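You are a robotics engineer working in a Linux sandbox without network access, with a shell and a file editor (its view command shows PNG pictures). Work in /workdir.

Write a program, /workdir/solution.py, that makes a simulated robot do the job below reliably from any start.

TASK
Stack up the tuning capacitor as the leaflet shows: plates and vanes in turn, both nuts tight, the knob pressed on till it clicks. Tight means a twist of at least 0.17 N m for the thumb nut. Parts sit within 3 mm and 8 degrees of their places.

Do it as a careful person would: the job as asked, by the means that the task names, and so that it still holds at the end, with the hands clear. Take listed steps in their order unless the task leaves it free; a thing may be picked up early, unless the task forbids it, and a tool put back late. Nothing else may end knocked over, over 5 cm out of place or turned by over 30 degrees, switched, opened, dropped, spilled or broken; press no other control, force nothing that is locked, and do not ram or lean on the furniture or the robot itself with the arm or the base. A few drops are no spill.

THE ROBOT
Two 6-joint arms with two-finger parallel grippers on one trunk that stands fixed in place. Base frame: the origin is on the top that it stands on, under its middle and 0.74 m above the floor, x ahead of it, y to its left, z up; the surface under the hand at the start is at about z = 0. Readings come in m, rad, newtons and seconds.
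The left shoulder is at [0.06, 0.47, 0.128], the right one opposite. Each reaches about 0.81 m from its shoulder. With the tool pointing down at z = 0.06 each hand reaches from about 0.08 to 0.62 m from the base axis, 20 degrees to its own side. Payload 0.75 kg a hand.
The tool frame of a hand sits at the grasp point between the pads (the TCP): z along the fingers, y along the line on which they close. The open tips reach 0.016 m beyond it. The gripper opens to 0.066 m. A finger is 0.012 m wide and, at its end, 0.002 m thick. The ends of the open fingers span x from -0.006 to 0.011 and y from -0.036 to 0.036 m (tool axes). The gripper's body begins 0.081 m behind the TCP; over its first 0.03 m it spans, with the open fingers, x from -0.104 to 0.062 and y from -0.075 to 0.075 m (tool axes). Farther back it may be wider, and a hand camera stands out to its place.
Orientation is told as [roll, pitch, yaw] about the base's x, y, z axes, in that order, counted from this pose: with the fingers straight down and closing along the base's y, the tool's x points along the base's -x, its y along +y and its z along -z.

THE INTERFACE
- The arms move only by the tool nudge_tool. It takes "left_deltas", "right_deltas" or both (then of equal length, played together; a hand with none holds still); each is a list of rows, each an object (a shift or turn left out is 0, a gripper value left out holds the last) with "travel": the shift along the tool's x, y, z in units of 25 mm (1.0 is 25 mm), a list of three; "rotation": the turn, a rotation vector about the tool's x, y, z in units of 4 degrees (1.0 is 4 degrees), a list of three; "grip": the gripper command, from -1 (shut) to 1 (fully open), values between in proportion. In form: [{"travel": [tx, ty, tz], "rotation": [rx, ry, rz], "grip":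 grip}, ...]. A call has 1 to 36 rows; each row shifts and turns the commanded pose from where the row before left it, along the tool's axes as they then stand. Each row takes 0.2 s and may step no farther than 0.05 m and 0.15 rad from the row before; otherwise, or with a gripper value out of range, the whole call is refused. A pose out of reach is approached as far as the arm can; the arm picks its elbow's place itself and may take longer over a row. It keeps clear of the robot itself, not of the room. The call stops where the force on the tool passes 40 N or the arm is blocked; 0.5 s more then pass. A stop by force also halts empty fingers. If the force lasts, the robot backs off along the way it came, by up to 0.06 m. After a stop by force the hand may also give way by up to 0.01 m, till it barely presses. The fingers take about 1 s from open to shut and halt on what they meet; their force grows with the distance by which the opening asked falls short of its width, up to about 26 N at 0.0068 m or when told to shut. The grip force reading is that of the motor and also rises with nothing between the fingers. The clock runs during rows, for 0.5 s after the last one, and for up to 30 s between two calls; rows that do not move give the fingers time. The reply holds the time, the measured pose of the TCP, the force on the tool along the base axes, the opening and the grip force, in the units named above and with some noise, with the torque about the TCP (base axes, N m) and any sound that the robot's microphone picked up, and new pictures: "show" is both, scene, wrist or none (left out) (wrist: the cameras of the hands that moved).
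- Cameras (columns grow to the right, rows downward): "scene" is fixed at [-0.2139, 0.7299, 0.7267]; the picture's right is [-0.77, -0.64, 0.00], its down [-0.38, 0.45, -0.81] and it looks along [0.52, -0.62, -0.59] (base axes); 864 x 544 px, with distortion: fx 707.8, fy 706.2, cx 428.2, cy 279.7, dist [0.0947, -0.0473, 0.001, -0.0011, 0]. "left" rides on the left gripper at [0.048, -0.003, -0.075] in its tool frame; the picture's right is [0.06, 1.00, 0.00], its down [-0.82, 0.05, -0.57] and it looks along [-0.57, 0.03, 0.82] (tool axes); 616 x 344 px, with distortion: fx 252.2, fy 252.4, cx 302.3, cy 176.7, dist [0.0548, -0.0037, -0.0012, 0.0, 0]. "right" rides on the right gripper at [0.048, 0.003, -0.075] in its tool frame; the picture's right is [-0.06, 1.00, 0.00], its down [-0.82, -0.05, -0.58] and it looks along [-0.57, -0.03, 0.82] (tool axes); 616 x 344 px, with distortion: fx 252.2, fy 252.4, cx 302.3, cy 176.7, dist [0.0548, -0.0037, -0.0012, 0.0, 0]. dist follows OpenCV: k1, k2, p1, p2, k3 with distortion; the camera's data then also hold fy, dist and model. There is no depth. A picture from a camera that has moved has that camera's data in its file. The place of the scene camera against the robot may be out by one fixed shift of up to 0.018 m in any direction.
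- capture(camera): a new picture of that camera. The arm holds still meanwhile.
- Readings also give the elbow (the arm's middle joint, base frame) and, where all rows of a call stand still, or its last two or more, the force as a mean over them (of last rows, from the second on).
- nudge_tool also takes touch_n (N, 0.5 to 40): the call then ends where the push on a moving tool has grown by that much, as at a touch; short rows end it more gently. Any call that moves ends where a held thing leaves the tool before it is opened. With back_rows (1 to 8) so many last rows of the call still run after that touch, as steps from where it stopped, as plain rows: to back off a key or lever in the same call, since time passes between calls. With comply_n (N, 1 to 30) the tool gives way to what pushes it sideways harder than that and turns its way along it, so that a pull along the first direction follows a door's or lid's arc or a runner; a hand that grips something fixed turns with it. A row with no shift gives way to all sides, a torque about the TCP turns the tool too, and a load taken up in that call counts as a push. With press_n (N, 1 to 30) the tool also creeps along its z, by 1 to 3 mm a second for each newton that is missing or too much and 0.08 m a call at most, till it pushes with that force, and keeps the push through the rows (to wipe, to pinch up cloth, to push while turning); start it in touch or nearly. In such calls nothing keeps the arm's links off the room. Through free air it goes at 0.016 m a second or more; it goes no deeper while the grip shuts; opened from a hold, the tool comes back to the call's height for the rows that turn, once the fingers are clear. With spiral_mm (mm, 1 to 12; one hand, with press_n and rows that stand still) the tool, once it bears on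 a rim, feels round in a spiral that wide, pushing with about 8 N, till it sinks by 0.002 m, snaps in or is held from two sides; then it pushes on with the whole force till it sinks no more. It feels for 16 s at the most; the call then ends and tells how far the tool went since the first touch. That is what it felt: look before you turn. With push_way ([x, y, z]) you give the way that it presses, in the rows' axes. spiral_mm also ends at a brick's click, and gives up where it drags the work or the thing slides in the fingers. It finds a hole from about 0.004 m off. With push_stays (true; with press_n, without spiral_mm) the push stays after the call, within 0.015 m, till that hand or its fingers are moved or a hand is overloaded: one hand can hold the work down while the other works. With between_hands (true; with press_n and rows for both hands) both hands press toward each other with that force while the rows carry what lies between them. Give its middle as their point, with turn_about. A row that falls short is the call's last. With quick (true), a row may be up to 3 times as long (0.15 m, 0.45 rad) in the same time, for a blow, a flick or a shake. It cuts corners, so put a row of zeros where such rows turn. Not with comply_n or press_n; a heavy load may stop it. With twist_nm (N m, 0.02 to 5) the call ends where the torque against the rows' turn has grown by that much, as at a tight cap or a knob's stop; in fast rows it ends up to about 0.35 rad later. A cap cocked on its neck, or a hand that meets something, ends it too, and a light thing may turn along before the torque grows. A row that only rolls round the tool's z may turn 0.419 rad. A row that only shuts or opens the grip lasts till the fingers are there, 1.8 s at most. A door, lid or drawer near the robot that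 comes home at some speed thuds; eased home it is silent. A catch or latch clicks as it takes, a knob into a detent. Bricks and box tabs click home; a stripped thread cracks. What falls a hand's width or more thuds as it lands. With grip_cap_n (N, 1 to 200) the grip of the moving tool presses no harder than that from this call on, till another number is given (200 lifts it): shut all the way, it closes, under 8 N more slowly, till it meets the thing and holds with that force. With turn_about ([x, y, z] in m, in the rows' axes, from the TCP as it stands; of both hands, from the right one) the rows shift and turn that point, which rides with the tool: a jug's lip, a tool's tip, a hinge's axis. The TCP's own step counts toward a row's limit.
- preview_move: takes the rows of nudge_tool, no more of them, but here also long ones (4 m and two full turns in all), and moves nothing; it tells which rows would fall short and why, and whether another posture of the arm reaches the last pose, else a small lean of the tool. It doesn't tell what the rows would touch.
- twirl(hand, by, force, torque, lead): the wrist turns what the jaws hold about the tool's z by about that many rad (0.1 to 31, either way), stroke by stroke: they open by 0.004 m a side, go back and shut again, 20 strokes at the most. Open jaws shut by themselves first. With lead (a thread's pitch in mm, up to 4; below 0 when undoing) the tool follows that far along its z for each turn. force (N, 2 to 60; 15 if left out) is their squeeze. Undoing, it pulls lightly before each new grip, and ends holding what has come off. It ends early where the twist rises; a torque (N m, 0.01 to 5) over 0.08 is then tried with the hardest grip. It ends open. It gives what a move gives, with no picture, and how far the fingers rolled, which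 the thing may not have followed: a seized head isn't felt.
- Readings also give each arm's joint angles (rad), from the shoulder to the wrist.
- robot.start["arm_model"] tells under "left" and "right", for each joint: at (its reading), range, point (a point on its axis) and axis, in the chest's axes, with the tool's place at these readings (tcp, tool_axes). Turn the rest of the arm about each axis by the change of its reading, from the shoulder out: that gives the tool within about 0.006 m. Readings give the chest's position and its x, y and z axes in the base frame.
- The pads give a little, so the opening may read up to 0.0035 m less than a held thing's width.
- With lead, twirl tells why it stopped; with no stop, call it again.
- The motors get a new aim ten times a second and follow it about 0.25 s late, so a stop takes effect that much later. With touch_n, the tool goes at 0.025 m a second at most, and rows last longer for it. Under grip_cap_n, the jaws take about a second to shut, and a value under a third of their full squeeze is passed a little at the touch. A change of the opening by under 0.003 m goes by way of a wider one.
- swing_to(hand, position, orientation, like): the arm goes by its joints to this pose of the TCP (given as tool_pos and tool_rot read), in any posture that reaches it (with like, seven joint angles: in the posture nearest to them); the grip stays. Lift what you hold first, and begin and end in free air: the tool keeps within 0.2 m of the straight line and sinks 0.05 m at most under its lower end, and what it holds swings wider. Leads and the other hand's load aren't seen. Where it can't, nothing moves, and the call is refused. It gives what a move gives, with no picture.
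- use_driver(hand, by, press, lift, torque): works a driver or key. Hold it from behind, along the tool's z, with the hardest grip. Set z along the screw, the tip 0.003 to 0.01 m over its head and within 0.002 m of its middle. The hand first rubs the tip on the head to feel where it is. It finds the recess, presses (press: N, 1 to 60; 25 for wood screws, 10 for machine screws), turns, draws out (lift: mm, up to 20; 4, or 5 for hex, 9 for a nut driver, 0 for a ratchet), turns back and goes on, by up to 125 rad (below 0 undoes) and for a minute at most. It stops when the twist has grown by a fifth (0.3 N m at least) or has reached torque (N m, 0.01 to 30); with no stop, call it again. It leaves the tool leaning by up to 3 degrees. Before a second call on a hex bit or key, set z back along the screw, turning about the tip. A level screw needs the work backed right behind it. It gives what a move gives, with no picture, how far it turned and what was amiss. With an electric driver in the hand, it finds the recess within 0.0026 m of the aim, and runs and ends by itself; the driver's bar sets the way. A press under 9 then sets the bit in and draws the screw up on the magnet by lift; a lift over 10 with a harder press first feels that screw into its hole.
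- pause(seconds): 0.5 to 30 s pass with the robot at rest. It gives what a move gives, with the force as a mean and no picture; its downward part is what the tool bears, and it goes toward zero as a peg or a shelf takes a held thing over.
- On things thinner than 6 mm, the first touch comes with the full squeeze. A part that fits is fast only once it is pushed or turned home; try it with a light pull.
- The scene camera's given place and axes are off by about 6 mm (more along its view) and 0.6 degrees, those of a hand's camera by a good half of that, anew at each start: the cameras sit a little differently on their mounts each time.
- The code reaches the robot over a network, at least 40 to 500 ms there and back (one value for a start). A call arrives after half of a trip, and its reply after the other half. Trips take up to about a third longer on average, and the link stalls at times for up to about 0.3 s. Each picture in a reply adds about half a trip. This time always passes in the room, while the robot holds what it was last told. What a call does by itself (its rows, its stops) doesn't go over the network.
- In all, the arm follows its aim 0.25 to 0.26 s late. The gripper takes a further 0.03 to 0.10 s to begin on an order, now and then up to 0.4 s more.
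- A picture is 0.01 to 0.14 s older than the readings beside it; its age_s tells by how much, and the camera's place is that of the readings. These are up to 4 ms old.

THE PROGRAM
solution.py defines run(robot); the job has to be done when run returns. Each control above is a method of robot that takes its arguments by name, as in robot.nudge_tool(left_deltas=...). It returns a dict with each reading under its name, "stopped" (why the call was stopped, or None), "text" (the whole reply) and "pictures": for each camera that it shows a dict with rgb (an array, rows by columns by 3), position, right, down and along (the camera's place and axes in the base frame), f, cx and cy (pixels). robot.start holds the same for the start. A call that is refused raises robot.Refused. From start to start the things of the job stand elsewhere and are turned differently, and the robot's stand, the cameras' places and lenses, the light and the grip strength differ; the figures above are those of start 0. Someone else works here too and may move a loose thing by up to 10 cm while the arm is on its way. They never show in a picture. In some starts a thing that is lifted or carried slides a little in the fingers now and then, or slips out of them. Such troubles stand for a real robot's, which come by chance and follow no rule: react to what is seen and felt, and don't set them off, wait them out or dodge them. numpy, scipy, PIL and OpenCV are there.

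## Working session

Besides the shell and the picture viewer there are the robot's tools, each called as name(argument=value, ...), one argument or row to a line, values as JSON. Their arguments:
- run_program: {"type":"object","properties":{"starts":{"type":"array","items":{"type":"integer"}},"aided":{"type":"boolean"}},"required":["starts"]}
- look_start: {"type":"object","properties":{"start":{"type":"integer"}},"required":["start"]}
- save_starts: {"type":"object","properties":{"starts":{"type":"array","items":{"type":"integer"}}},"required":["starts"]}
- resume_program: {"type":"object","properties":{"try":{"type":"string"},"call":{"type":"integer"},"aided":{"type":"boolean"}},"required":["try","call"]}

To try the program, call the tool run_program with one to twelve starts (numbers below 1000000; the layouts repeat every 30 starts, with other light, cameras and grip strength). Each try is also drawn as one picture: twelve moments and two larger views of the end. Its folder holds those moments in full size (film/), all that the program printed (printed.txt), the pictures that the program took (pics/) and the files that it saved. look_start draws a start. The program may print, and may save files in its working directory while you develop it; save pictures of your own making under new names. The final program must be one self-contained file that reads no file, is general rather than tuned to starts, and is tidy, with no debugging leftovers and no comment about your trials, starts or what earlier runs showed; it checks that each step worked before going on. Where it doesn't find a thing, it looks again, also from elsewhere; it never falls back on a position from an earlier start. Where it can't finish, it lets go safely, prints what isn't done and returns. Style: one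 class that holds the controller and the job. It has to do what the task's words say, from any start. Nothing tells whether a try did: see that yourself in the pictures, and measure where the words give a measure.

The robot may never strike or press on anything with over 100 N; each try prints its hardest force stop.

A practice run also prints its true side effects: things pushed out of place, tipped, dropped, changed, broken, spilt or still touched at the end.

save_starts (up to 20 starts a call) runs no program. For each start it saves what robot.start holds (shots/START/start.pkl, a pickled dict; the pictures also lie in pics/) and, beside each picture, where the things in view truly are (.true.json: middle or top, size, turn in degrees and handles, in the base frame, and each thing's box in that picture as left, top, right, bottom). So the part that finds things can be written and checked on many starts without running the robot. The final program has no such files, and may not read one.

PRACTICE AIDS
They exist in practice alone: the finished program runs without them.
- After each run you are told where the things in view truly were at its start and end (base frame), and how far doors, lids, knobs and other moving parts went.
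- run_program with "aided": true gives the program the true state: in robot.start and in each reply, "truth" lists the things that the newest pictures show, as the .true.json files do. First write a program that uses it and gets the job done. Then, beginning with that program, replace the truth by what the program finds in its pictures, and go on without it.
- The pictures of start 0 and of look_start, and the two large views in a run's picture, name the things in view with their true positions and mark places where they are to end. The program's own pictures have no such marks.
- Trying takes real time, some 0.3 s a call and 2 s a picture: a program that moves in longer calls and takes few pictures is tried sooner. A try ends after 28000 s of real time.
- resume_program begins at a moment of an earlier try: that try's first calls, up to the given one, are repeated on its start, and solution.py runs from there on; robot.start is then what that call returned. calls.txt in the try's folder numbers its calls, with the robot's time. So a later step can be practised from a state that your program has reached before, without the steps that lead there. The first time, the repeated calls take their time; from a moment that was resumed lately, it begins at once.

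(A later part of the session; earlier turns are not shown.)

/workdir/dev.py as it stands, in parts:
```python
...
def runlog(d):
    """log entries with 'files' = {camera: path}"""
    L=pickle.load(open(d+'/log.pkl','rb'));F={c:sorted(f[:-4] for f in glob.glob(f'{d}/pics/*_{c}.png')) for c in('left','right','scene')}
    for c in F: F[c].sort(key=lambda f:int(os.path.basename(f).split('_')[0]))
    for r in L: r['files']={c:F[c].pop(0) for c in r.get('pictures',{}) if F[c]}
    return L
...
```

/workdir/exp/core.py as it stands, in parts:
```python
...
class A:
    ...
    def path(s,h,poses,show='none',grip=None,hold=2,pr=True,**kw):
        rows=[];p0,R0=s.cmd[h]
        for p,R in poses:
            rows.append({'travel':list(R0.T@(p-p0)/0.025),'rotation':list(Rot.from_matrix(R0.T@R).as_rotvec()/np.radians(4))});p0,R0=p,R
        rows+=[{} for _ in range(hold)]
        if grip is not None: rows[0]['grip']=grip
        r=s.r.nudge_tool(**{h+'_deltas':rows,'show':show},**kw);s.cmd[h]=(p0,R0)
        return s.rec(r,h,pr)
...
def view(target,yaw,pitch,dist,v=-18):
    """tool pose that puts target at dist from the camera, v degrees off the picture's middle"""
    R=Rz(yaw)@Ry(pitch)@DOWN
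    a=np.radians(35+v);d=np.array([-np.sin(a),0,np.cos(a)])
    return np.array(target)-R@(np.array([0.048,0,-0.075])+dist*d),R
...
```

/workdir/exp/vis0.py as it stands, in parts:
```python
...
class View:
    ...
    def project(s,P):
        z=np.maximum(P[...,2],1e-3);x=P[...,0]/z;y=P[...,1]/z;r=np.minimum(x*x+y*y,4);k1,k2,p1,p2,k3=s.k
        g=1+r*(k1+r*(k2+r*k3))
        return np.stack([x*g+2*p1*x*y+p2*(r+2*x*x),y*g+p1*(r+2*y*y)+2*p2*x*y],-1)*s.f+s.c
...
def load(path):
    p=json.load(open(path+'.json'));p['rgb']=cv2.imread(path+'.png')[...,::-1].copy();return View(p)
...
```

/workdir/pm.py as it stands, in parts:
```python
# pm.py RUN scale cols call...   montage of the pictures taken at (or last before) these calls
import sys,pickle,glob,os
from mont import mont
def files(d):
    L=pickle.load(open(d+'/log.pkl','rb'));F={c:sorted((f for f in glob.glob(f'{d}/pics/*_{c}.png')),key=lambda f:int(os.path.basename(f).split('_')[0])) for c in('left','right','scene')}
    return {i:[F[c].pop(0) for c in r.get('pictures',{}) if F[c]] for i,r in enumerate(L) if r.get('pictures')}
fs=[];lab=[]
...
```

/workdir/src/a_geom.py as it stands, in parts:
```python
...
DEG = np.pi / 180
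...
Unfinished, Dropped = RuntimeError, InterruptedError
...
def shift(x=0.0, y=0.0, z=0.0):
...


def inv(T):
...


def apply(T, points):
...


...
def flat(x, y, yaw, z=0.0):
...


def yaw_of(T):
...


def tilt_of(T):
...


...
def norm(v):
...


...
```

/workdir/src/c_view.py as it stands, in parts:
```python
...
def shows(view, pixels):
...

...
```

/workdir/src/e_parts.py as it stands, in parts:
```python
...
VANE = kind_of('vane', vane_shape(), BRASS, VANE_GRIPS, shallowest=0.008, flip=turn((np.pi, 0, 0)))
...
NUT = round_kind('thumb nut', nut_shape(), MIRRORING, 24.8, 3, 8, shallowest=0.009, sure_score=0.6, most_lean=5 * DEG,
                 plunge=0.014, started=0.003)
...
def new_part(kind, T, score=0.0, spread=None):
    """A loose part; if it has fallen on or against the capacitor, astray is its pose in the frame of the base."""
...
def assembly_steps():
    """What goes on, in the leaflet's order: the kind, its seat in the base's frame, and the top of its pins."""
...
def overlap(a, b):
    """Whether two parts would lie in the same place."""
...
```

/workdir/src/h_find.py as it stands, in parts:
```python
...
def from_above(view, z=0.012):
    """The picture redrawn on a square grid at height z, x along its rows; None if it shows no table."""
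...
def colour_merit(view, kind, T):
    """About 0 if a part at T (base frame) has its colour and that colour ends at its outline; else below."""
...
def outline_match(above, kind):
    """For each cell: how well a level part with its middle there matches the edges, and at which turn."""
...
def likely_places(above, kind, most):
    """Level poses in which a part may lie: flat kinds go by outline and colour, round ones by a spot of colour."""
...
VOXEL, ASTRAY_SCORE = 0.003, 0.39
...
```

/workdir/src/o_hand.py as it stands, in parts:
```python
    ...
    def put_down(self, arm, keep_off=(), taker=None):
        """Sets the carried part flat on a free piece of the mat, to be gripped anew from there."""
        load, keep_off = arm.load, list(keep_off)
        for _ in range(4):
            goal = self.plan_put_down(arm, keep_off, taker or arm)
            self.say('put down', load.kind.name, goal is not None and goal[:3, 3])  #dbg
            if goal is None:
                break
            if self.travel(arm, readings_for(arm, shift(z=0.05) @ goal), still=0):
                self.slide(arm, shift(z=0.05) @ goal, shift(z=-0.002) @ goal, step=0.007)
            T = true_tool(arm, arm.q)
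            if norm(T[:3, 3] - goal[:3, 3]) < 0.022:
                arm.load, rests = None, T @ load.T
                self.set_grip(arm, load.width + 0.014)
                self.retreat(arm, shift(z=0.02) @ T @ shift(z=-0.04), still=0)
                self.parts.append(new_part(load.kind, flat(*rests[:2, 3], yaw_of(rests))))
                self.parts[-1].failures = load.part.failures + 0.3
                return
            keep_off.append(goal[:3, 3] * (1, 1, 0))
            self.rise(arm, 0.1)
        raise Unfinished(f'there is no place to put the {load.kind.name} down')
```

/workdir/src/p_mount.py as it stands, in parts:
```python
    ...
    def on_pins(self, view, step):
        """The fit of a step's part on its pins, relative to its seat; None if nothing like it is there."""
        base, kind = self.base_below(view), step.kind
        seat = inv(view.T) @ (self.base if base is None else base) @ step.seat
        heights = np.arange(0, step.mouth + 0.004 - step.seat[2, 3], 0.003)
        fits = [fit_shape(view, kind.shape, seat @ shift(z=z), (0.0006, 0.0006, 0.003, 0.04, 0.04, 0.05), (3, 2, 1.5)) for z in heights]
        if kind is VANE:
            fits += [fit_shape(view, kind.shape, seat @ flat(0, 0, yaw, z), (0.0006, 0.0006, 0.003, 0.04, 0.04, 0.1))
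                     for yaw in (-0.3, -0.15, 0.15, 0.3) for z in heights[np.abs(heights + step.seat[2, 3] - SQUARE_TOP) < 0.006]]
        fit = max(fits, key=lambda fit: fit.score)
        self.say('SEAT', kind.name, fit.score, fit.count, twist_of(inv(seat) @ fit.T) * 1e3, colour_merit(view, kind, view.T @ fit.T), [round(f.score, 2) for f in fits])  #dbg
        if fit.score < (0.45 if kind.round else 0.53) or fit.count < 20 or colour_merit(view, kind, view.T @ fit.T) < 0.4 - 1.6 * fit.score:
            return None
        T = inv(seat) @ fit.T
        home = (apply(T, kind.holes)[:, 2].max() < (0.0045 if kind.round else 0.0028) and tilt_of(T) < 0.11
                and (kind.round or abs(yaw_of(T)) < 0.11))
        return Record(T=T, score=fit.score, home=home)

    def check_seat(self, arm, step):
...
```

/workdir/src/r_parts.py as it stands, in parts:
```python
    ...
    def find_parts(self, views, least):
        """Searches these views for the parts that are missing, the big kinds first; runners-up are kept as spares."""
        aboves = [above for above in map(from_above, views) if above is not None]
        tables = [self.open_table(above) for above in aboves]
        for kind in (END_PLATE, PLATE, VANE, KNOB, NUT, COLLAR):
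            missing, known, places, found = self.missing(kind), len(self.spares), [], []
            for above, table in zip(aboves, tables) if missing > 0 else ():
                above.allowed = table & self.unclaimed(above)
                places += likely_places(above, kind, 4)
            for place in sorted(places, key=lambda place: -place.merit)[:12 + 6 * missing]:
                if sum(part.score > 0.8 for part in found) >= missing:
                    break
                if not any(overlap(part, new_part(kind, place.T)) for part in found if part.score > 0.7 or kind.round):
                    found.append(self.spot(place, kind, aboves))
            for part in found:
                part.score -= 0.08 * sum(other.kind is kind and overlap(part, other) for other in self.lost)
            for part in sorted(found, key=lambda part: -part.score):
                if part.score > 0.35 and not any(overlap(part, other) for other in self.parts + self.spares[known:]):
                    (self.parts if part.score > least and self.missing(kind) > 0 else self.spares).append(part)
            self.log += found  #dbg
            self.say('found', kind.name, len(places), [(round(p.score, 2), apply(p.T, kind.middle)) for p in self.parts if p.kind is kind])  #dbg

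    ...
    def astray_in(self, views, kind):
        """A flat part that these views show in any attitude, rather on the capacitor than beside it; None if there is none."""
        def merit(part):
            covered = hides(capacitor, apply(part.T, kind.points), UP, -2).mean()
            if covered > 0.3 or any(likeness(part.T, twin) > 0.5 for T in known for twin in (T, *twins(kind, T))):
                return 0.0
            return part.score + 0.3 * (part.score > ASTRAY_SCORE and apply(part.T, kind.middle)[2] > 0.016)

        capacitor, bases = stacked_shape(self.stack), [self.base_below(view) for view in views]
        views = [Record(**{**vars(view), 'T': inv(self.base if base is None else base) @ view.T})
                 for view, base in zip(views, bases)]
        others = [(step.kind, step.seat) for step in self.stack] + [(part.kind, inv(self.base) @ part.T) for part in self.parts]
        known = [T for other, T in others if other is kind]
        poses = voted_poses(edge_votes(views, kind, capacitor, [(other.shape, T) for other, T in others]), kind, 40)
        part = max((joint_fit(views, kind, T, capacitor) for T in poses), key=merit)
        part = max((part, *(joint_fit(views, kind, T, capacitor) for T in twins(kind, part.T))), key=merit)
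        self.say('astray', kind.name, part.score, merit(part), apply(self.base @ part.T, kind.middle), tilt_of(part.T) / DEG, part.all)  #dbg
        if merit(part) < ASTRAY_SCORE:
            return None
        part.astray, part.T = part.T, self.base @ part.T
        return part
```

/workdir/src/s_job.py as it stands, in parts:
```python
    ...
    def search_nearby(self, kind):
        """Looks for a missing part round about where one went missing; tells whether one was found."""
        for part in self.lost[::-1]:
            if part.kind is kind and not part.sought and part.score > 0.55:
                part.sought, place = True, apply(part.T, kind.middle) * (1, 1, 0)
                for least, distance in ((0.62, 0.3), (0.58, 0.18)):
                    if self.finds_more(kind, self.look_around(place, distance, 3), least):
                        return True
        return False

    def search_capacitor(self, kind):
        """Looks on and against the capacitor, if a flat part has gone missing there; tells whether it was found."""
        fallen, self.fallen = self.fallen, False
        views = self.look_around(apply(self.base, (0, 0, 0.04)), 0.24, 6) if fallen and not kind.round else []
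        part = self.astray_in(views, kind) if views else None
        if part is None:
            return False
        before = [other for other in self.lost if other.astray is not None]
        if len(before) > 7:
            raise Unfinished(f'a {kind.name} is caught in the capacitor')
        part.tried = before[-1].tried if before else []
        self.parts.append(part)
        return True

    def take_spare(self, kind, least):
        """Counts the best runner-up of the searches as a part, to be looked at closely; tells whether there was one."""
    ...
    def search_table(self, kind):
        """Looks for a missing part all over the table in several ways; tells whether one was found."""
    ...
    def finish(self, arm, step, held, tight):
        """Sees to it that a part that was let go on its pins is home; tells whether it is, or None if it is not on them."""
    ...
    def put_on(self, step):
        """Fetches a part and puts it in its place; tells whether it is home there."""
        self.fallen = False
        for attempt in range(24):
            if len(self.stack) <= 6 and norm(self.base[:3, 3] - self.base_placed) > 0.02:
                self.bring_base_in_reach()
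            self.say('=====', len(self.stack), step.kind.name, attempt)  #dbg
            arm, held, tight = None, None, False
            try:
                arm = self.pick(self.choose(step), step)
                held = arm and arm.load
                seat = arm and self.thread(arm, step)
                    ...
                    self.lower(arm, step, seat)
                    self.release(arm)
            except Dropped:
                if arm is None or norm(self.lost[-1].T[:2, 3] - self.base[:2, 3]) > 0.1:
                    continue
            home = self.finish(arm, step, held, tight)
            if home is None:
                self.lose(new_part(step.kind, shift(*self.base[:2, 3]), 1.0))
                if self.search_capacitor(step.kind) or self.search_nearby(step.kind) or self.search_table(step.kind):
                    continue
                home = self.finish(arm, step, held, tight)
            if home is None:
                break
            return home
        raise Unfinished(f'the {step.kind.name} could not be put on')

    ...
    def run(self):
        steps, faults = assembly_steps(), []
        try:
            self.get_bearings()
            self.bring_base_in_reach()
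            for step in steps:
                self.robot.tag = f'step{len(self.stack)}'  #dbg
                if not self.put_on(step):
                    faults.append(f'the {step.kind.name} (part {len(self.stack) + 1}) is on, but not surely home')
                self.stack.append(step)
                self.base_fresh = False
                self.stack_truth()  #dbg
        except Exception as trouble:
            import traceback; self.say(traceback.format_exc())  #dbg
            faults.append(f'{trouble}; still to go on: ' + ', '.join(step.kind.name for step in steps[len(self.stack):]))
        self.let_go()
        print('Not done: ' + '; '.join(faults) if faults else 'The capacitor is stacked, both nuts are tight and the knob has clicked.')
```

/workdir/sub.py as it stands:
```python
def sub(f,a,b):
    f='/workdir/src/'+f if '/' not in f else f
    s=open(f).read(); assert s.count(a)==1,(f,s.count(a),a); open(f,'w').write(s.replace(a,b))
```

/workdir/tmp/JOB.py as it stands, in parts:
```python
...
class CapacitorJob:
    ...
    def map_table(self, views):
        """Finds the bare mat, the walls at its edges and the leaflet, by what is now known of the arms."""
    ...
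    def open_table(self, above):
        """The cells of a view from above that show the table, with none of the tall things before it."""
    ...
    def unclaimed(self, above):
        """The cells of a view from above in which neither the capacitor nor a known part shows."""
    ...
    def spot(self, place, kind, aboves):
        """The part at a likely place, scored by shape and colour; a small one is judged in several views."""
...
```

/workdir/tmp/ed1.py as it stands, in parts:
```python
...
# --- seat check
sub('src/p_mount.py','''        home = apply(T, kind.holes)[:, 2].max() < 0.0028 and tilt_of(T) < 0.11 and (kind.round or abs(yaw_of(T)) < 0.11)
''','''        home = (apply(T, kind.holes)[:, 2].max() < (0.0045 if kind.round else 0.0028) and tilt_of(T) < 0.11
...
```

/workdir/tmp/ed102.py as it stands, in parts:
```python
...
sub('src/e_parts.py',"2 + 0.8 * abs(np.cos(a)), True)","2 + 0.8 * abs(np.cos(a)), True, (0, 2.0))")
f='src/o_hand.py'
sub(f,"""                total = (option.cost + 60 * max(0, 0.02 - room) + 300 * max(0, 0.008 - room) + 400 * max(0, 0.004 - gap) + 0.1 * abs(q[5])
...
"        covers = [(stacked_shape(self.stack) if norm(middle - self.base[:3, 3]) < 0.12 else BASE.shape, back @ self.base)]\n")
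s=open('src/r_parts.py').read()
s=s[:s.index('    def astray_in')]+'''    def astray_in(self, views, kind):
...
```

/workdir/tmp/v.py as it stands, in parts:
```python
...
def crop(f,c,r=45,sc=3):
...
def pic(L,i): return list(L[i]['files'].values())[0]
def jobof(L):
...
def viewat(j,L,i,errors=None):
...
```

```bash
cd /workdir; cat > tmp/t36.py <<'E'
exec(open('tmp/v.py').read())
import re
def full(run,i,n):
    L=runlog('runs/'+run);j=jobof(L)
    m=[l for l in open(f'runs/{run}/trace.txt') if ' map ' in l][-1];print(m.strip())
    V=[viewat(j,L,k,L[i]['state']['errors']) for k,r in enumerate(L) if r['tag']=='survey' and r['files']]
    j.map_table(V);j.base=L[i]['state']['base'];j.stack=assembly_steps()[:n];j.fallen=False
    return L,j
if __name__=='__main__':
    L,j=full('032_start358',330,5);j.lost=[new_part(VANE,shift(.3,0))]
    ims=[]
    for i in range(330,342):
        if not L[i]['files']: continue
        v=viewat(j,L,i);ab=from_above(v);ab.allowed=j.open_table(ab)&j.unclaimed(ab)
        for c in ((.517,-.276,.006),(.092,-.189,.006)):
            uv=project(v,apply(inv(v.T),np.array([c])))
            if shows(v,uv)[0]:
                cell=np.unravel_index(np.linalg.norm(ab.grid-c,axis=-1).argmin(),ab.allowed.shape);sc,_=outline_match(ab,VANE)
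                near=np.linalg.norm(ab.grid-c,axis=-1)<.015
                print(i,c,'dist %.2f'%norm(v.T[:3,3]-c),'allowed',ab.allowed[cell],'outline',sc[near].max() if near.any() else None);ims.append(crop(pic(L,i),uv[0],45,2))
        for p in likely_places(ab,VANE,4):
            s=j.spot(p,VANE,[ab]);print('   ',i,round(p.merit,2),apply(p.T,VANE.middle),round(s.score,2),round(tilt_of(s.T)/DEG))
    cv2.imwrite('tmp/m1.png',np.hstack(ims))
E
python tmp/t36.py; grep -n "def beyond_room" -A14 src/m_motion.py; grep -n "SURVEY\b\|SEARCHES" src/*.py | head
```

```text
31 122s map 0.69 -0.70 0.60 [0.5820 -0.0480 0.0000 0.0000 0.0000 -0.0600]
331 (0.517, -0.276, 0.006) dist 0.48 allowed True outline 0.33424494
    331 0.35 [ 0.5   -0.275  0.006] 0.21 31
    333 0.35 [0.214 0.13  0.006] 0.39 25
    333 0.3 [0.21  0.112 0.006] 0.36 153
334 (0.517, -0.276, 0.006) dist 0.38 allowed False outline 0.23198956
335 (0.517, -0.276, 0.006) dist 0.47 allowed True outline 0.31174418
    335 0.37 [ 0.498 -0.275  0.006] 0.19 30
    337 0.28 [0.214 0.13  0.006] 0.2 28
    337 0.27 [0.36  0.128 0.006] 0.21 26
339 (0.517, -0.276, 0.006) dist 0.48 allowed True outline 0.33787802
    339 0.36 [ 0.498 -0.276  0.006] 0.18 30
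    339 0.25 [ 0.478 -0.292  0.006] 0.17 153
    341 0.33 [0.212 0.13  0.006] 0.23 28
    341 0.31 [0.21  0.112 0.006] 0.21 155
133:    def beyond_room(self, points, with_base=True):
134-        """How far each point is from the walls, the leaflet, the mast and the capacitor."""
135-        gaps = [self.back_wall - points[:, 0], points[:, 1] - self.side_wall,
136-                beyond_column(points, (0, 0), 0.04, 2.0), beyond_column(points, (0, 0), 0.056, 0.075)]
137-        if self.leaflet is not None:
138-            gaps.append(beyond_leaflet(points, self.leaflet))
139-        if with_base and self.base is not None:
140-            gaps.append(beyond_base(points, self.base))
141-        return np.min(gaps, 0)
142-
143-    def clearance(self, arm, q, width=OPEN, load=None, with_base=True):
144-        """The least gap between the arm, with what it carries, and what it must not touch; the wrist always minds the base."""
145-        T = true_tool(arm, q)
146-        hand = hand_spheres(width)
147-        if load is not None:
src/g_map.py:7:SURVEY = ((0.22, 0.4, -2.62), (0.38, 0.4, -2.62), (0.3, 0.1, -1.05), (0.45, 0.4, 0.52), (0.38, 0.4, 1.05), (0.38, 0.2, 2.09))
src/g_map.py:8:SEARCHES = ((0.15, 0.3), (-0.35, 0.24), (0.6, 0.24), (-0.75, 0.2), (1.0, 0.2))  # turn and height of further surveys
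src/m_motion.py:22:        self.searches, self.fallen = itertools.cycle(SEARCHES), False
src/n_see.py:24:            poses = [pose(rot_z(heading * arm.side + turned) @ DOWN, (x, y * arm.side, height)) for x, y, heading in SURVEY]
src/s_job.py:69:        return any(self.finds_more(kind, self.survey(*next(self.searches)), 0.5) or self.take_spare(kind, 0.35) for _ in SEARCHES)
```

View /workdir/tmp/m1.png

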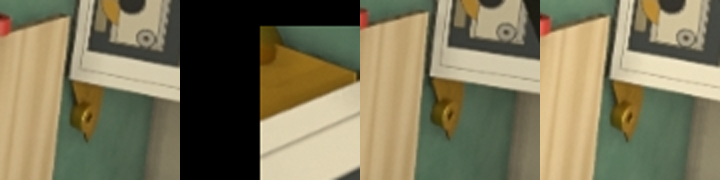

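```bash
cd /workdir; cp -r src tmp/src_ed102; cat > tmp/ed103.py <<'E'
import sys;sys.path.insert(0,'/workdir')
from sub import sub
sub('src/p_mount.py','''        if fit.score < (0.45 if kind.round else 0.53) or fit.count < 20 or colour_merit(view, kind, view.T @ fit.T) < 0.4 - 1.6 * fit.score:
            return None
        T = inv(seat) @ fit.T
''','''        T = inv(seat) @ fit.T
        weak = fit.score < (0.45 if kind.round else 0.57 if T[2, 3] > -0.002 else 0.7) or fit.count < 20
        if weak or colour_merit(view, kind, view.T @ fit.T) < 0.4 - 1.6 * fit.score:
            return None
''')
sub('src/o_hand.py','''flat(*rests[:2, 3], yaw_of(rests))))''','''flat(*rests[:2, 3], yaw_of(rests)), 0.7))''')
sub('src/r_parts.py','''                if part.score > 0.35 and not any(overlap(part, other) for other in self.parts + self.spares[known:]):
''','''                on_top = part.score > 0.75 and not kind.round and any(other.kind is kind for other in self.lost)
                rivals = [other for other in self.parts + self.spares[known:] if other.kind is kind or not on_top]
                if part.score > 0.35 and not any(overlap(part, other) for other in rivals):
''')
sub('src/r_parts.py','''            return part.score + 0.3 * (part.score > ASTRAY_SCORE and apply(part.T, kind.middle)[2] > 0.016)
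''','''            raised = apply(part.T, kind.middle)[2] > 0.016
            return part.score + 0.3 * raised if part.score > ASTRAY_SCORE else part.score * raised
''')
sub('src/r_parts.py','''        if merit(part) < ASTRAY_SCORE:
''','''        if merit(part) < 0.3:
''')
sub('src/s_job.py','''        self.parts.append(part)
        return True

    def take_spare''','''        sure = part.score > ASTRAY_SCORE
        part.score = max(part.score, 0.5)
        (self.parts if sure else self.spares).append(part)
        return sure

    def take_spare''')
sub('src/s_job.py','''                part.sought, place = True, apply(part.T, kind.middle) * (1, 1, 0)
''','''                place = apply(part.T, kind.middle) * (1, 1, 0)
                for other in self.lost:
                    other.sought |= other.kind is kind and norm((other.T - part.T)[:2, 3]) < 0.04
''')
sub('src/s_job.py','''                if self.search_capacitor(step.kind) or self.search_nearby(step.kind) or self.search_table(step.kind):
                    continue
                home = self.finish(arm, step, held, tight)
            if home is None:
                break
            return home
''','''                if not (self.search_capacitor(step.kind) or self.search_nearby(step.kind) or self.search_table(step.kind)):
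                    home = self.finish(arm, step, held, tight)
            if home is not None:
                return home
''')
sub('src/s_job.py','''                if not self.put_on(step):
                    faults.append(f'the {step.kind.name} (part {len(self.stack) + 1}) is on, but not surely home')
''','''                if not self.put_on(step):
                    if step.kind is not NUT:
                        raise Unfinished(f'the {step.kind.name} does not go home')
                    faults.append('a thumb nut is on, but not surely tight')
''')
E
python tmp/ed103.py; python - <<'E'
import pickle,glob
for f in sorted(glob.glob('runs/032*/log.pkl')):
    L=pickle.load(open(f,'rb'));last=None
    for i,r in enumerate(L):
        T=[(t['name'][:5],t['centre'],t['tilt']) for t in r.get('truth') or [] if t['tilt']>140 and t['centre'][2]<.02 and t['name'][:5] in('brass','notch')]
        if T and str(T)!=last: print(f[5:17],i,T);last=str(T)
E
sed -n 75,132p src/m_motion.py; sed -n 143,220p src/m_motion.py
```

```text
        return True

    def send(self, arm, aims, stride=0.04, still=1, grip=None, **options):
        """Leads the motors' aim through these joint angles."""
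        path = [arm.aim]
        for aim in aims:
            path += joint_steps(arm.shoulder, path[-1], aim, stride, min(0.135, 5 * stride))
        path += path[-1:] * still
        return self.play(arm, rows_between([forward(arm.shoulder, q) for q in path]), path[-1], grip, **options)

    def roll(self, arm, to, grip=None, step=0.4, **options):
        """Sets the grip, if given, and then rolls the hand about its fingers to this angle of the last joint."""
        count = int(abs(to - arm.aim[5]) / step) + 1
        rows = [{'travel': [0, 0, 0]}] * (grip is not None) + [{'rotation': [0, 0, float(to - arm.aim[5]) / count / (4 * DEG)]}] * count
        return self.play(arm, rows, np.r_[arm.aim[:5], to], grip, **options)

    def move(self, arm, readings, **options):
        """Goes through these joint readings, aiming beyond each for the joints' sag and friction."""
        aims, before = [], arm.q
        for q in readings:
            aims.append(q - DROOP * weight_torques(q) + LAG * np.clip((q - before) / 0.002, -1, 1))
            before = q
        return self.send(arm, aims, **options)

    def slide(self, arm, start, end, step=0.01, **options):
        """Moves the tool along the straight line between two poses, as far as that is in reach."""
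        count = int(np.ceil(norm(end[:3, 3] - start[:3, 3]) / step + 1e-9))
        readings = [readings_for(arm, between(start, end, share)) for share in np.arange(1, count + 1) / count]
        return self.move(arm, [q for q in readings if q is not None] or [arm.q], **options)

    def retreat(self, arm, end, **options):
        return self.slide(arm, true_tool(arm, arm.q), end, **options)

    def settle(self, arm, q, points, tolerance):
        """Comes down onto the readings q again and again till the tool's points lie within tolerance in x and y."""
        wanted = apply(true_tool(arm, q), points)
        aim = q - DROOP * weight_torques(q) + LAG
        for attempt in range(12):
            back = aim - LAG - (0.012, 0.025, 0.02, 0.025, 0.025, 0.025)
            if not self.send(arm, [back, back, aim], stride=0.012):
                return False
            miss = apply(true_tool(arm, arm.q), points) - wanted
            if np.linalg.norm(miss[:, :2], axis=1).max() < tolerance * (1 + 0.08 * attempt) and abs(miss[0, 2]) < 0.004:
                break
            aim = aim + (q - arm.q) / (attempt + 1.3)
        self.say('settle', attempt + 1, miss.ravel() * 1e3)  #dbg
        return True

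    def can_follow(self, arm, readings):
        """Whether the controller, which keeps clear of the robot's own body, would go through these readings."""
        rows = rows_between([forward(arm.shoulder, q) for q in (arm.aim, *readings)])
        return 'fall short' not in self.robot.preview_move(**{arm.hand + '_deltas': rows})['text']

    def set_grip(self, arm, width):
        return self.send(arm, [], still=2, grip=width)

    # ------------------------------------------------------------ keeping clear

    def clearance(self, arm, q, width=OPEN, load=None, with_base=True):
        """The least gap between the arm, with what it carries, and what it must not touch; the wrist always minds the base."""
        T = true_tool(arm, q)
        hand = hand_spheres(width)
        if load is not None:
            carried = apply(load.T, load.kind.points[::12])
            hand = np.vstack([hand, np.c_[carried, np.full(len(carried), 0.003)]])
        centres, radii = apply(T, hand[:, :3]), hand[:, 3]
        links = link_spheres(arm, q)
        room = self.beyond_room(centres, with_base)
        room[12:16] = self.beyond_room(centres[12:16])
        own = np.minimum.reduce([beyond_column(centres, arm.shoulder, 0.102, 0.077),
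                                 beyond_column(apply(forward(arm.shoulder, q), hand[:, :3]), arm.shoulder, 0.11, 0.083),
                                 beyond_column(centres, arm.shoulder, 0.055, 0.15),
                                 beyond_rod(centres, arm.shoulder, links[-1, :3], 0.02)])
        return min((np.minimum(room, own) - radii).min(),
                   (self.beyond_room(links[:, :3]) - links[:, 3]).min(),
                   (centres[8:16, 2] - radii[8:16]).min() - 0.02)

    def route(self, arm, goal, wary):
        """Joint readings to pass through on the way to goal: the first of several ways that is clear enough."""
        def raised(q):
            T = true_tool(arm, q)
            rise = max(0.0, 0.165 - T[2, 3])
            above = readings_for(arm, shift(z=rise) @ T)
            return q - (0, rise / max(0.4, norm(T[:3, 3] - arm.shoulder)), 0, 0, 0, 0) if above is None else above

        def drawn_in(q, roll):
            return np.array([q[0], -0.1, 1.7, 0, 1.54, roll])

        def margin(q):
            height = true_tool(arm, q)[2, 3] - (0.05 if arm.load is None else 0.07)
            return min(self.clearance(arm, q, max(arm.width, 0.03), arm.load), height)

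        a, b = arm.q, goal
        inner = [drawn_in(a, a[5]), drawn_in(b, b[5])]
        ways = [[], [raised(a), raised(b)], [raised(a), inner[0], raised(b)], [raised(a), inner[1], raised(b)],
                inner, [raised(a), *inner, raised(b)], [raised(a), inner[0], drawn_in(b, a[5]), inner[1], raised(b)]]
        ways = ways[5:] if wary else ways
        enough = min(0.025, margin(a), margin(b)) - 0.003
        margins = []
        for way in ways:
            stops = [a, *way, b]
            margins.append(min((margin(q) for one, other in zip(stops, stops[1:])
                                for q in joint_steps(arm.shoulder, one, other, 0.025, 0.2)), default=enough))
            if margins[-1] >= enough:
                break
        if max(margins) < enough: self.say('TIGHT ROUTE', enough, margins)  #dbg
        return [*ways[int(np.argmax(margins))], b]

    def travel(self, arm, goal, **options):
        """Goes to the readings goal; if it meets something on the way, it tries once more, drawn in and high up."""
        for wary in (False, True):
            if not arm.aim_known:
                self.swing(arm, arm.q)
            if self.move(arm, self.route(arm, goal, wary), **options):
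                return True
        return False

    def rise(self, arm, height, **options):
        """Draws the hand straight up till its fingertips are at this height."""
        T = true_tool(arm, arm.q)
        if not arm.aim_known:
            self.swing(arm, arm.q)
        return self.slide(arm, T, shift(z=max(0.005, height + TIP - T[2, 3])) @ T, **options)

    def park(self, arm):
        home = np.array([-0.2 * arm.side, -0.3, 1.7, 0, 1.74, np.clip(arm.q[5], -1, 1)])
        if np.abs(arm.q - home).max() > 0.08:
            self.travel(arm, home, still=0)

    def make_way(self, arm):
        for other in self.arms:
            if other is not arm:
                self.park(other)Traceback (most recent call last):
  File "<stdin>", line 5, in <module>
KeyError: 'tilt'
```

```bash
cd /workdir; python - <<'E'
import pickle,glob,sys
from sub import sub
sub('src/s_job.py','''        self.fallen = False
        for attempt in range(24):''','''        self.fallen, self.spares = False, [part for part in self.spares if part.astray is None]
        for attempt in range(24):''')
for f in sorted(glob.glob('runs/03[012]*/log.pkl')):
    L=pickle.load(open(f,'rb'));last=None
    for i,r in enumerate(L):
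        T=[(t['name'][:5],t['centre'],t['tilt']) for t in r.get('truth') or [] if t.get('tilt',0)>140 and t['centre'][2]<.02 and t['name'][:5] in('brass','notch')]
        if T and str(T)!=last: print(f[5:17],i,r['t'],T);last=str(T)
E
cat src/q_base.py | sed -n 16,170p
```

```text
030_start200 110 363.9 [('notch', [0.184, 0.135, 0.008], 161)]
030_start200 143 516.8 [('notch', [0.183, 0.136, 0.008], 164)]
030_start200 163 608.9 [('notch', [0.182, 0.137, 0.008], 166)]
030_start200 164 611.1 [('notch', [0.182, 0.138, 0.008], 166)]
030_start200 166 614.6 [('notch', [0.18, 0.14, 0.006], 180)]
030_start204 129 426.8 [('brass', [0.319, -0.066, 0.01], 172)]
030_start204 238 849.0 [('brass', [0.322, -0.066, 0.01], 172)]
030_start204 316 1138.3 [('notch', [0.14, 0.1, 0.006], 180), ('brass', [0.322, -0.066, 0.01], 172)]
030_start206 176 578.7 [('brass', [0.259, -0.154, 0.006], 180)]
030_start213 130 435.3 [('notch', [0.241, 0.095, 0.008], 165)]
030_start213 167 596.2 [('notch', [0.242, 0.101, 0.006], 180)]
030_start227 140 460.8 [('brass', [0.333, -0.111, 0.016], 163)]
030_start227 141 462.5 [('brass', [0.333, -0.113, 0.014], 166)]
030_start227 175 621.0 [('brass', [0.339, -0.13, 0.006], 180)]
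030_start227 262 884.8 [('brass', [0.338, -0.13, 0.006], 180)]
030_start227 266 901.1 [('brass', [0.415, -0.122, 0.006], 180)]
030_start227 275 925.0 [('brass', [0.413, -0.124, 0.006], 180)]
030_start227 279 939.0 [('brass', [0.102, 0.192, 0.006], 180)]
030_start227 294 1002.6 [('brass', [0.098, 0.192, 0.006], 179)]
030_start227 298 1018.4 [('brass', [0.059, -0.235, 0.006], 180)]
031_start302 73 275.4 [('notch', [0.279, -0.1, 0.006], 180)]
031_start302 95 392.4 [('notch', [0.279, -0.099, 0.006], 180)]
031_start302 111 488.9 [('notch', [0.28, -0.091, 0.009], 152)]
031_start302 112 490.3 [('notch', [0.284, -0.086, 0.009], 153)]
031_start302 113 491.7 [('notch', [0.273, -0.089, 0.009], 152)]
031_start302 114 494.3 [('notch', [0.273, -0.089, 0.009], 154)]
032_start332 125 373.1 [('brass', [0.505, -0.483, 0.006], 180)]
032_start332 307 945.2 [('brass', [0.505, -0.483, 0.006], 176)]
032_start332 308 946.5 [('brass', [0.504, -0.484, 0.007], 176)]
032_start332 312 957.8 [('brass', [0.553, -0.367, 0.006], 179)]
032_start332 313 959.4 [('brass', [0.553, -0.367, 0.006], 180)]
032_start332 332 1017.7 [('brass', [0.554, -0.367, 0.006], 176)]
032_start332 333 1019.2 [('brass', [0.555, -0.365, 0.006], 177)]
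032_start339 60 204.0 [('brass', [0.299, 0.079, 0.006], 180)]
032_start339 349 1248.4 [('brass', [0.299, 0.077, 0.006], 176)]
032_start339 350 1249.8 [('brass', [0.293, 0.071, 0.007], 176)]
032_start339 351 1251.2 [('brass', [0.281, 0.079, 0.007], 176)]
032_start339 352 1253.8 [('brass', [0.28, 0.079, 0.006], 180)]
032_start339 359 1270.1 [('brass', [0.28, 0.08, 0.006], 176)]
032_start339 360 1271.4 [('brass', [0.281, 0.083, 0.006], 180)]
032_start351 127 424.3 [('brass', [0.219, -0.042, 0.013], 162)]
032_start351 165 620.0 [('brass', [0.219, -0.041, 0.013], 162)]
032_start351 166 621.4 [('brass', [0.219, -0.043, 0.013], 162)]
032_start351 170 633.2 [('brass', [0.17, -0.104, 0.011], 168)]
032_start351 315 1271.3 [('brass', [0.169, -0.105, 0.01], 169)]
032_start358 77 276.8 [('brass', [0.386, -0.134, 0.014], 161)]
032_start358 107 413.3 [('brass', [0.387, -0.133, 0.014], 161)]
032_start358 108 414.6 [('brass', [0.388, -0.131, 0.014], 161)]
032_start358 112 426.3 [('brass', [0.092, -0.189, 0.006], 180)]
032_start358 181 588.8 [('brass', [0.406, -0.124, 0.012], 165), ('brass', [0.092, -0.189, 0.006], 180)]
032_start358 217 757.4 [('brass', [0.408, -0.124, 0.006], 180), ('brass', [0.092, -0.189, 0.006], 180)]
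032_start358 218 758.7 [('brass', [0.409, -0.122, 0.007], 179), ('brass', [0.092, -0.189, 0.006], 180)]
032_start358 219 761.4 [('brass', [0.092, -0.189, 0.006], 180)]
032_start358 222 772.3 [('brass', [0.517, -0.276, 0.006], 178), ('brass', [0.092, -0.189, 0.006], 180)]
    def find_base(self, views):
        """Searches these views for the base and marks its place; tells whether it was found."""
        places = []
        for view in views:
            above = from_above(view, 0.02)
            if above is not None:
                above.allowed = self.open_table(above)
                places += likely_places(above, BASE, 3)
        best = Record(score=0.55, T=None)
        for place in sorted(places, key=lambda place: -place.merit)[:24]:
            view = place.view
            guesses = [inv(view.T) @ place.T @ flat(0, 0, yaw + about, z)
                       for yaw in (-0.05, 0, 0.05) for about in (0, np.pi) for z in (-0.025, -0.008, 0.008, 0.025)]
            fit = best_fit(view, stacked_shape(self.stack), guesses, 14, [0.015] * 3 + [0.08] * 3, keep=6)
            if fit is not None and fit.count > 120 and fit.score > best.score:
                best = Record(score=fit.score, T=view.T @ fit.T)
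            if best.score > 0.8:
                break
        self.say('found base', best.score, best.T is not None and twist_of(best.T))  #dbg
        if best.T is not None:
            self.mark_base(best.T)
        return best.T is not None

    def mark_base(self, T):
        self.base = flat(*T[:2, 3], yaw_of(T))
        self.marks.append(self.base)

    def clear_map(self):
        """Counts the places as mat that only the base or loose parts cover, for those will not stay there."""
        covered = np.zeros(self.mat.shape, np.uint8)
        bodies = [apply(part.T, part.kind.points) for part in self.parts if lowest_point(part) < 0.005]
        for body in (apply(self.base, BASE.points), *bodies):
            cells = np.rint((body - GRID[0, 0])[:, 1::-1] / CELL).astype(np.int32)
            cv2.fillConvexPoly(covered, cv2.convexHull(cells), 1)
        self.mat |= cv2.dilate(covered, np.ones((7, 7))) > 0

    def handovers(self, T):
        """How many parts would have to change hands with the base at T; a pin that no arm reaches counts for far more."""
        def ease(x, y):
            point = apply(T, (x * MM, y * MM, 0))
            return np.array([np.clip((0.565 - norm(point[:2] - arm.shoulder[:2])) / 0.025, 0, 1) for arm in self.arms])

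        posts, shaft = [ease(side * POST_X, POST_Y) for side in (-1, 1)], ease(0, SHAFT_Y)
        across = np.maximum(ease(-36, POST_Y), ease(36, POST_Y))
        count = 12 * sum(1 - pin.max() for pin in (*posts, shaft))
        count += 60 * max(0.0, 0.16 - np.linalg.norm(apply(T, PINS)[:, :2], axis=1).min())
        for part in self.parts:
            distances = np.array([norm(part.T[:2, 3] - arm.shoulder[:2]) for arm in self.arms])
            eases = np.mean(posts, 0) if part.kind is NUT else across if len(part.kind.holes) > 1 else shaft
            count += 1 - eases[distances <= max(0.56, distances.min())].max()
        return count

    def plan_shift(self):
        """The best way to draw the base over the mat, with the parts that lie in that way; None if it can stay."""
        back = inv(self.base)
        outlines = [apply(back @ part.T, part.kind.points) for part in self.parts]
        things = apply(back, GRID[~self.mat])
        things = things[np.linalg.norm(things, axis=1) < 0.4]
        best = Record(cost=self.handovers(self.base) - 1.2, way=None)
        for x, y in itertools.product(np.arange(0.16, 0.37, 0.01), np.arange(-0.14, 0.145, 0.01)):
            way = np.array([x, y, 0]) - self.base[:3, 3] * (1, 1, 0)
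            cost = self.handovers(shift(*way) @ self.base) + 5 * norm(way)
            if cost < best.cost:
                local = back[:3, :3] @ way
                blocking = [part for part, points in zip(self.parts, outlines)
                            if (swept(points, local, 0.008) & (points[:, :2] @ local[:2] > 0)).any()]
                cost += 1.2 * len(blocking) + 0.04 * swept(things, local, 0).sum() + 0.01 * swept(things, local, 0.008).sum()
                if cost < best.cost:
                    best = Record(cost=cost, way=way, blocking=blocking)
        self.say('shift', self.handovers(self.base), best.cost, best.way, best.way is not None and [p.kind.name for p in best.blocking])  #dbg
        return None if best.way is None else best

    def plan_pull(self, way):
        """A grip low on the square shaft that can draw the base along way, if possible with the flats of the fingers."""
        posts, options = apply(self.base, PINS[:32]), []
        height = max([0.04] + [step.seat[2, 3] + PITCH + 0.012 for step in self.stack])
        for arm, quarter, askew, pitch in itertools.product(self.arms, range(4), (0, -0.3, 0.3), np.arange(-4, 5) * 0.14):
            T = (self.base @ flat(0, SHAFT_Y * MM, quarter * np.pi / 2 + askew, height) @ pose(DOWN @ rot_y(pitch))
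                 @ shift(-0.003, 0, 0.008 - TIP))
            path = [readings_for(arm, shift(*step) @ T) for step in (0.08 * UP, 0 * way, way / 2, way, way + 0.08 * UP)]
            if any(q is None for q in path) or np.abs(np.diff(path, axis=0)).max() > 1:
                continue
            room = min(self.clearance(arm, q, 0.026, with_base=False) for q in path)
            gap = min(hand_gap(shift(z=z) @ T, 0.026, posts) for z in (0, 0.03))
            if room > 0.01 and gap > 0.002:
                cost = (2 * abs(pitch) + 1.5 * abs(askew) + 3 * abs(unit(way) @ T[:3, 0]) ** 2 + 3 * max(0, 0.75 - path[0][2])
                        + 0.1 * abs(path[0][5]) + 20 * max(0, 0.03 - room))
                options.append(Record(arm=arm, T=T, cost=cost))
        return min(options, key=lambda option: option.cost, default=None)

    def pull_base(self, way):
        """Takes the base by its shaft and draws it along way, easing its weight and pulling harder while it lags."""
        plan = self.plan_pull(way)
        if plan is None:
            return False
        arm, above = plan.arm, shift(z=0.08) @ plan.T
        self.say('pull', arm.hand, plan.cost, np.arccos(-plan.T[2, 2]) / DEG, unit(way) @ plan.T[:3, :3])  #dbg
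        self.make_way(arm)
        self.travel(arm, readings_for(arm, above), grip=0.026)
        if self.slide(arm, above, plan.T) and self.set_grip(arm, 0) and arm.width > 0.004:
            start = true_tool(arm, arm.q)
            held, force, done = inv(start) @ self.base, 8 * unit(way) + 6 * UP, 0.0
            for _ in range(12 + int(norm(way) / 0.01)):
                goal = shift(*min(done + 0.018, norm(way)) * unit(way)) @ plan.T
                q = readings_for(arm, goal)
                if q is None or arm.width < 0.004 or done > norm(way) - 0.005:
                    break
                self.send(arm, [q + DROOP * (force_torques(q, force) - weight_torques(q))], stride=0.015, still=0)
                moved = (true_tool(arm, arm.q) - start)[:3, 3]
                self.say('  ', force, moved * 1e3, (q - arm.q) * 1e3, self.reply[arm.hand + '_force'], arm.width)  #dbg
                force[:2] += 170 * (goal - plan.T)[:2, 3] - 170 * moved[:2]
                force[:2] *= min(1.0, 18 / norm(force[:2]))
                done = moved @ unit(way)
            self.swing(arm, arm.q)
            self.base = true_tool(arm, arm.q) @ held
        self.set_grip(arm, 0.026)
        self.retreat(arm, shift(z=0.08) @ true_tool(arm, arm.q))
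        return True

    def bring_base_in_reach(self):
        """Draws the base to where both arms reach its pins, after taking loose parts out of the way."""
        pulls = 0
        for _ in range(14):
            plan = self.plan_shift()
            if plan is None or pulls == 3:
                break
            blocking = [part for part in plan.blocking if part.failures < 3]
            if blocking:
                self.set_aside(blocking[0], plan.way)
            elif self.pull_base(plan.way):
                pulls += 1
                self.find_base_again()
            else:
                break
        self.base_placed = self.base[:3, 3]

    def set_aside(self, part, way):
        """Takes a part out of the base's way."""
        try:
            arm = self.pick(part)
            if arm is not None:
                self.put_down(arm, [self.base[:3, 3] + share * way for share in (0.5, 1)] + [np.array([0.25, 0, 0])])
        except Dropped:
            pass
        if self.missing(part.kind) > 0:
            self.search_nearby(part.kind)
```

```bash
cd /workdir; awk '$1>=344 && $1<=366' runs/032_start339/trace.txt | cut -c1-140 | tail -32;  python pm.py 0.6 3 032_start339 345 347 353 356 361 366; cat src/d_arm.py | sed -n 1,92p
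```

```text
344 1236s below (0.80 312 [0.2 -0.2 -0.7 -0.7 -1.6 -2.7])
344 1236s SEAT plate 0.76 249 [-0.2 -0.1 0.1 -1.3 2.6 -0.4] -0.19 (0.76 0.76 0.73 0.42 0.36 0.20 0.15 0.16 0.15 0.12 0.15 0.14 0.13 0.12 0.0
344 1236s ===== 5 vane 0
344 1236s grasp left 22 8.77 14.84 37.79
345 1242s flipped 0.67 0.90
345 1242s locate vane (0.90 151 [0.2961 0.0767 0.0058] 179.54)
345 1242s grasp left 22 8.79 14.28 38.36
347 1244s locate vane (0.87 145 [0.2969 0.0770 0.0066] 179.68)
348 1247s settle 1 [-0.4248 0.1130 0.0004]
349 1248s at grasp [0.4805 0.1767 0.5726] [-1.1 -1.0 -3.6 8.1 5.9 -2.1] (0.40 1.30 5.00)
350 1250s shut 0.0000 0.0238
352 1254s ===== 5 vane 1
352 1254s grasp right 25 8.52 13.67 37.87
354 1261s locate vane (0.44 157 [0.2858 0.0738 0.0150] 170.60)
354 1261s flipped 0.65 0.78
354 1261s locate vane (0.78 166 [0.2793 0.0776 0.0088] 179.77)
354 1261s grasp right 25 8.53 13.42 38.23
356 1264s locate vane (0.85 138 [0.2791 0.0773 0.0081] 179.28)
358 1268s settle 2 [-0.6 1.3 -1.4]
359 1270s at grasp [-0.0776 -0.0823 -0.3947] [1.0 1.9 -1.1 -2.7 1.3 -1.3] (-3.30 -6.30 3.70)
360 1271s shut 0.0228 0.0238
361 1274s load (0.85 113 [0.0 -0.1 1.3 5.2 -13.0 -17.3])
361 1274s put down vane [0.3656 -0.0987 0.0729]
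365 1286s ===== 5 vane 2
365 1286s grasp right 8 0.0000 0.61 0.0000
366 1290s flipped 0.18 0.19
366 1290s locate vane (0.18 157 [0.3645 -0.0816 0.0066] 19.18)
366 1290s LOST vane [0.3583 -0.0845 0.0000]
366 1290s ===== 5 vane 3


# ---------------------------------------------------------------- kinematics

UPPER_ARM, FOREARM, HAND = np.array([0.05955, 0.0, 0.3]), 0.3, 0.19975
LOWEST = np.array([-2.9, -0.75, 0.5, -2.0, 0.3, -2.93])
HIGHEST = np.array([2.9, 1.2, 2.95, 2.0, 2.15, 2.93])
DROOP = np.array([13.3, 2.7, 2.6, 16.0, 12.0, 0.0]) * 1e-3
LAG = np.array([4.7, 10.5, 7.5, 1.6, 2.2, 6.7]) * 1e-3


def forward(shoulder, q):
    upper = rot_z(q[0]) @ rot_y(q[1])
    fore = upper @ rot_y(q[2])
    tool = fore @ rot_z(q[3]) @ rot_y(q[4]) @ rot_z(q[5])
    return pose(tool, shoulder + upper @ UPPER_ARM + fore[:, 2] * FOREARM + tool[:, 2] * HAND)


def inverse(shoulder, T):
    """The joint angles, elbow up, that put the tool at T; None if it is out of reach."""
    wrist = T[:3, 3] - HAND * T[:3, 2] - shoulder
    length, bend = norm(UPPER_ARM), np.arctan2(UPPER_ARM[0], UPPER_ARM[2])
    cosine = (wrist @ wrist - length ** 2 - FOREARM ** 2) / (2 * length * FOREARM)
    if abs(cosine) > 1:
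        return None
    elbow = np.arccos(cosine)
    waist = np.arctan2(wrist[1], wrist[0])
    lift = (np.arctan2(np.hypot(wrist[0], wrist[1]), wrist[2])
            - np.arctan2(FOREARM * np.sin(elbow), length + FOREARM * cosine) - bend)
    w = (rot_z(waist) @ rot_y(lift + elbow + bend)).T @ T[:3, :3]
    return np.array([waist, lift, elbow + bend, np.arctan2(w[1, 2], w[0, 2]),
                     np.arccos(np.clip(w[2, 2], -1, 1)), np.arctan2(w[2, 1], -w[2, 0])])


def weight_torques(q):
    """What the arm's own weight loads each joint with, roughly, in N m."""
    upper = rot_y(q[1])
    fore = upper @ rot_y(q[2])
    hand = fore @ rot_z(q[3]) @ rot_y(q[4])
    elbow, tip = upper @ UPPER_ARM, 0.08 * hand[:, 2]
    beyond = 0.5 * 0.15 * fore[0, 2] + 0.3 * fore[0, 2] + tip[0]
    lever = np.array([-tip[1], tip[0], 0])
    return 9.81 * np.array([0, 1.98 * elbow[0] + beyond, beyond, lever @ fore[:, 2], lever @ hand[:, 1], 0])


def force_torques(q, force):
    """What each joint has to exert for the tool to push with this force."""
    here = forward(np.zeros(3), q)[:3, 3]
    return np.array([forward(np.zeros(3), q + step)[:3, 3] - here for step in np.eye(6) * 1e-4]) @ force / 1e-4


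def stand(errors):
    return pose(turn((errors[18], errors[19], 0)), (0, 0, errors[20]))


def true_tool(arm, q, errors=None):
    """Where the tool truly is at the readings q; errors: joint offsets, sag, the camera's seat, the trunk's stand."""
    errors = arm.errors if errors is None else errors
    return stand(errors) @ forward(arm.shoulder, q + errors[:6] + errors[6:12] * weight_torques(q))


def camera_seat(arm, errors=None):
    errors = arm.errors if errors is None else errors
    return twist(errors[12:18]) @ arm.seat


def readings_for(arm, T):
    """The joint readings at which the tool truly is at T; None if it cannot get there."""
    true = inverse(arm.shoulder, inv(stand(arm.errors)) @ T)
    if true is None:
        return None
    q = true - arm.errors[:6]
    q = q - arm.errors[6:12] * weight_torques(q)
    return q if np.all(q > LOWEST) and np.all(q < HIGHEST) else None


def read_pose(reply, hand):
    return pose(Rotation.from_euler('xyz', reply[hand + '_tool_rot']).as_matrix() @ DOWN, reply[hand + '_tool_pos'])


def rows_between(poses):
    """The rows of nudge_tool that lead through these poses."""
    steps = [twist_of(inv(a) @ b) for a, b in zip(poses, poses[1:])]
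    return [{'travel': (step[:3] / 0.025).tolist(), 'rotation': (step[3:] / (4 * DEG)).tolist()} for step in steps]


def joint_steps(shoulder, a, b, stride, sweep):
    """Joint angles evenly spaced from a to b, so that the tool steps at most stride (m) and sweep (rad)."""
    probes = [forward(shoulder, q) for q in np.linspace(a, b, 9)]
    steps = np.array([twist_of(inv(one) @ other) for one, other in zip(probes, probes[1:])])
    need = 8 * max(np.linalg.norm(steps[:, :3], axis=1).max() / stride, np.linalg.norm(steps[:, 3:], axis=1).max() / sweep)
    return list(np.linspace(a, b, int(np.ceil(need + 1e-9)) + 1)[1:])
```

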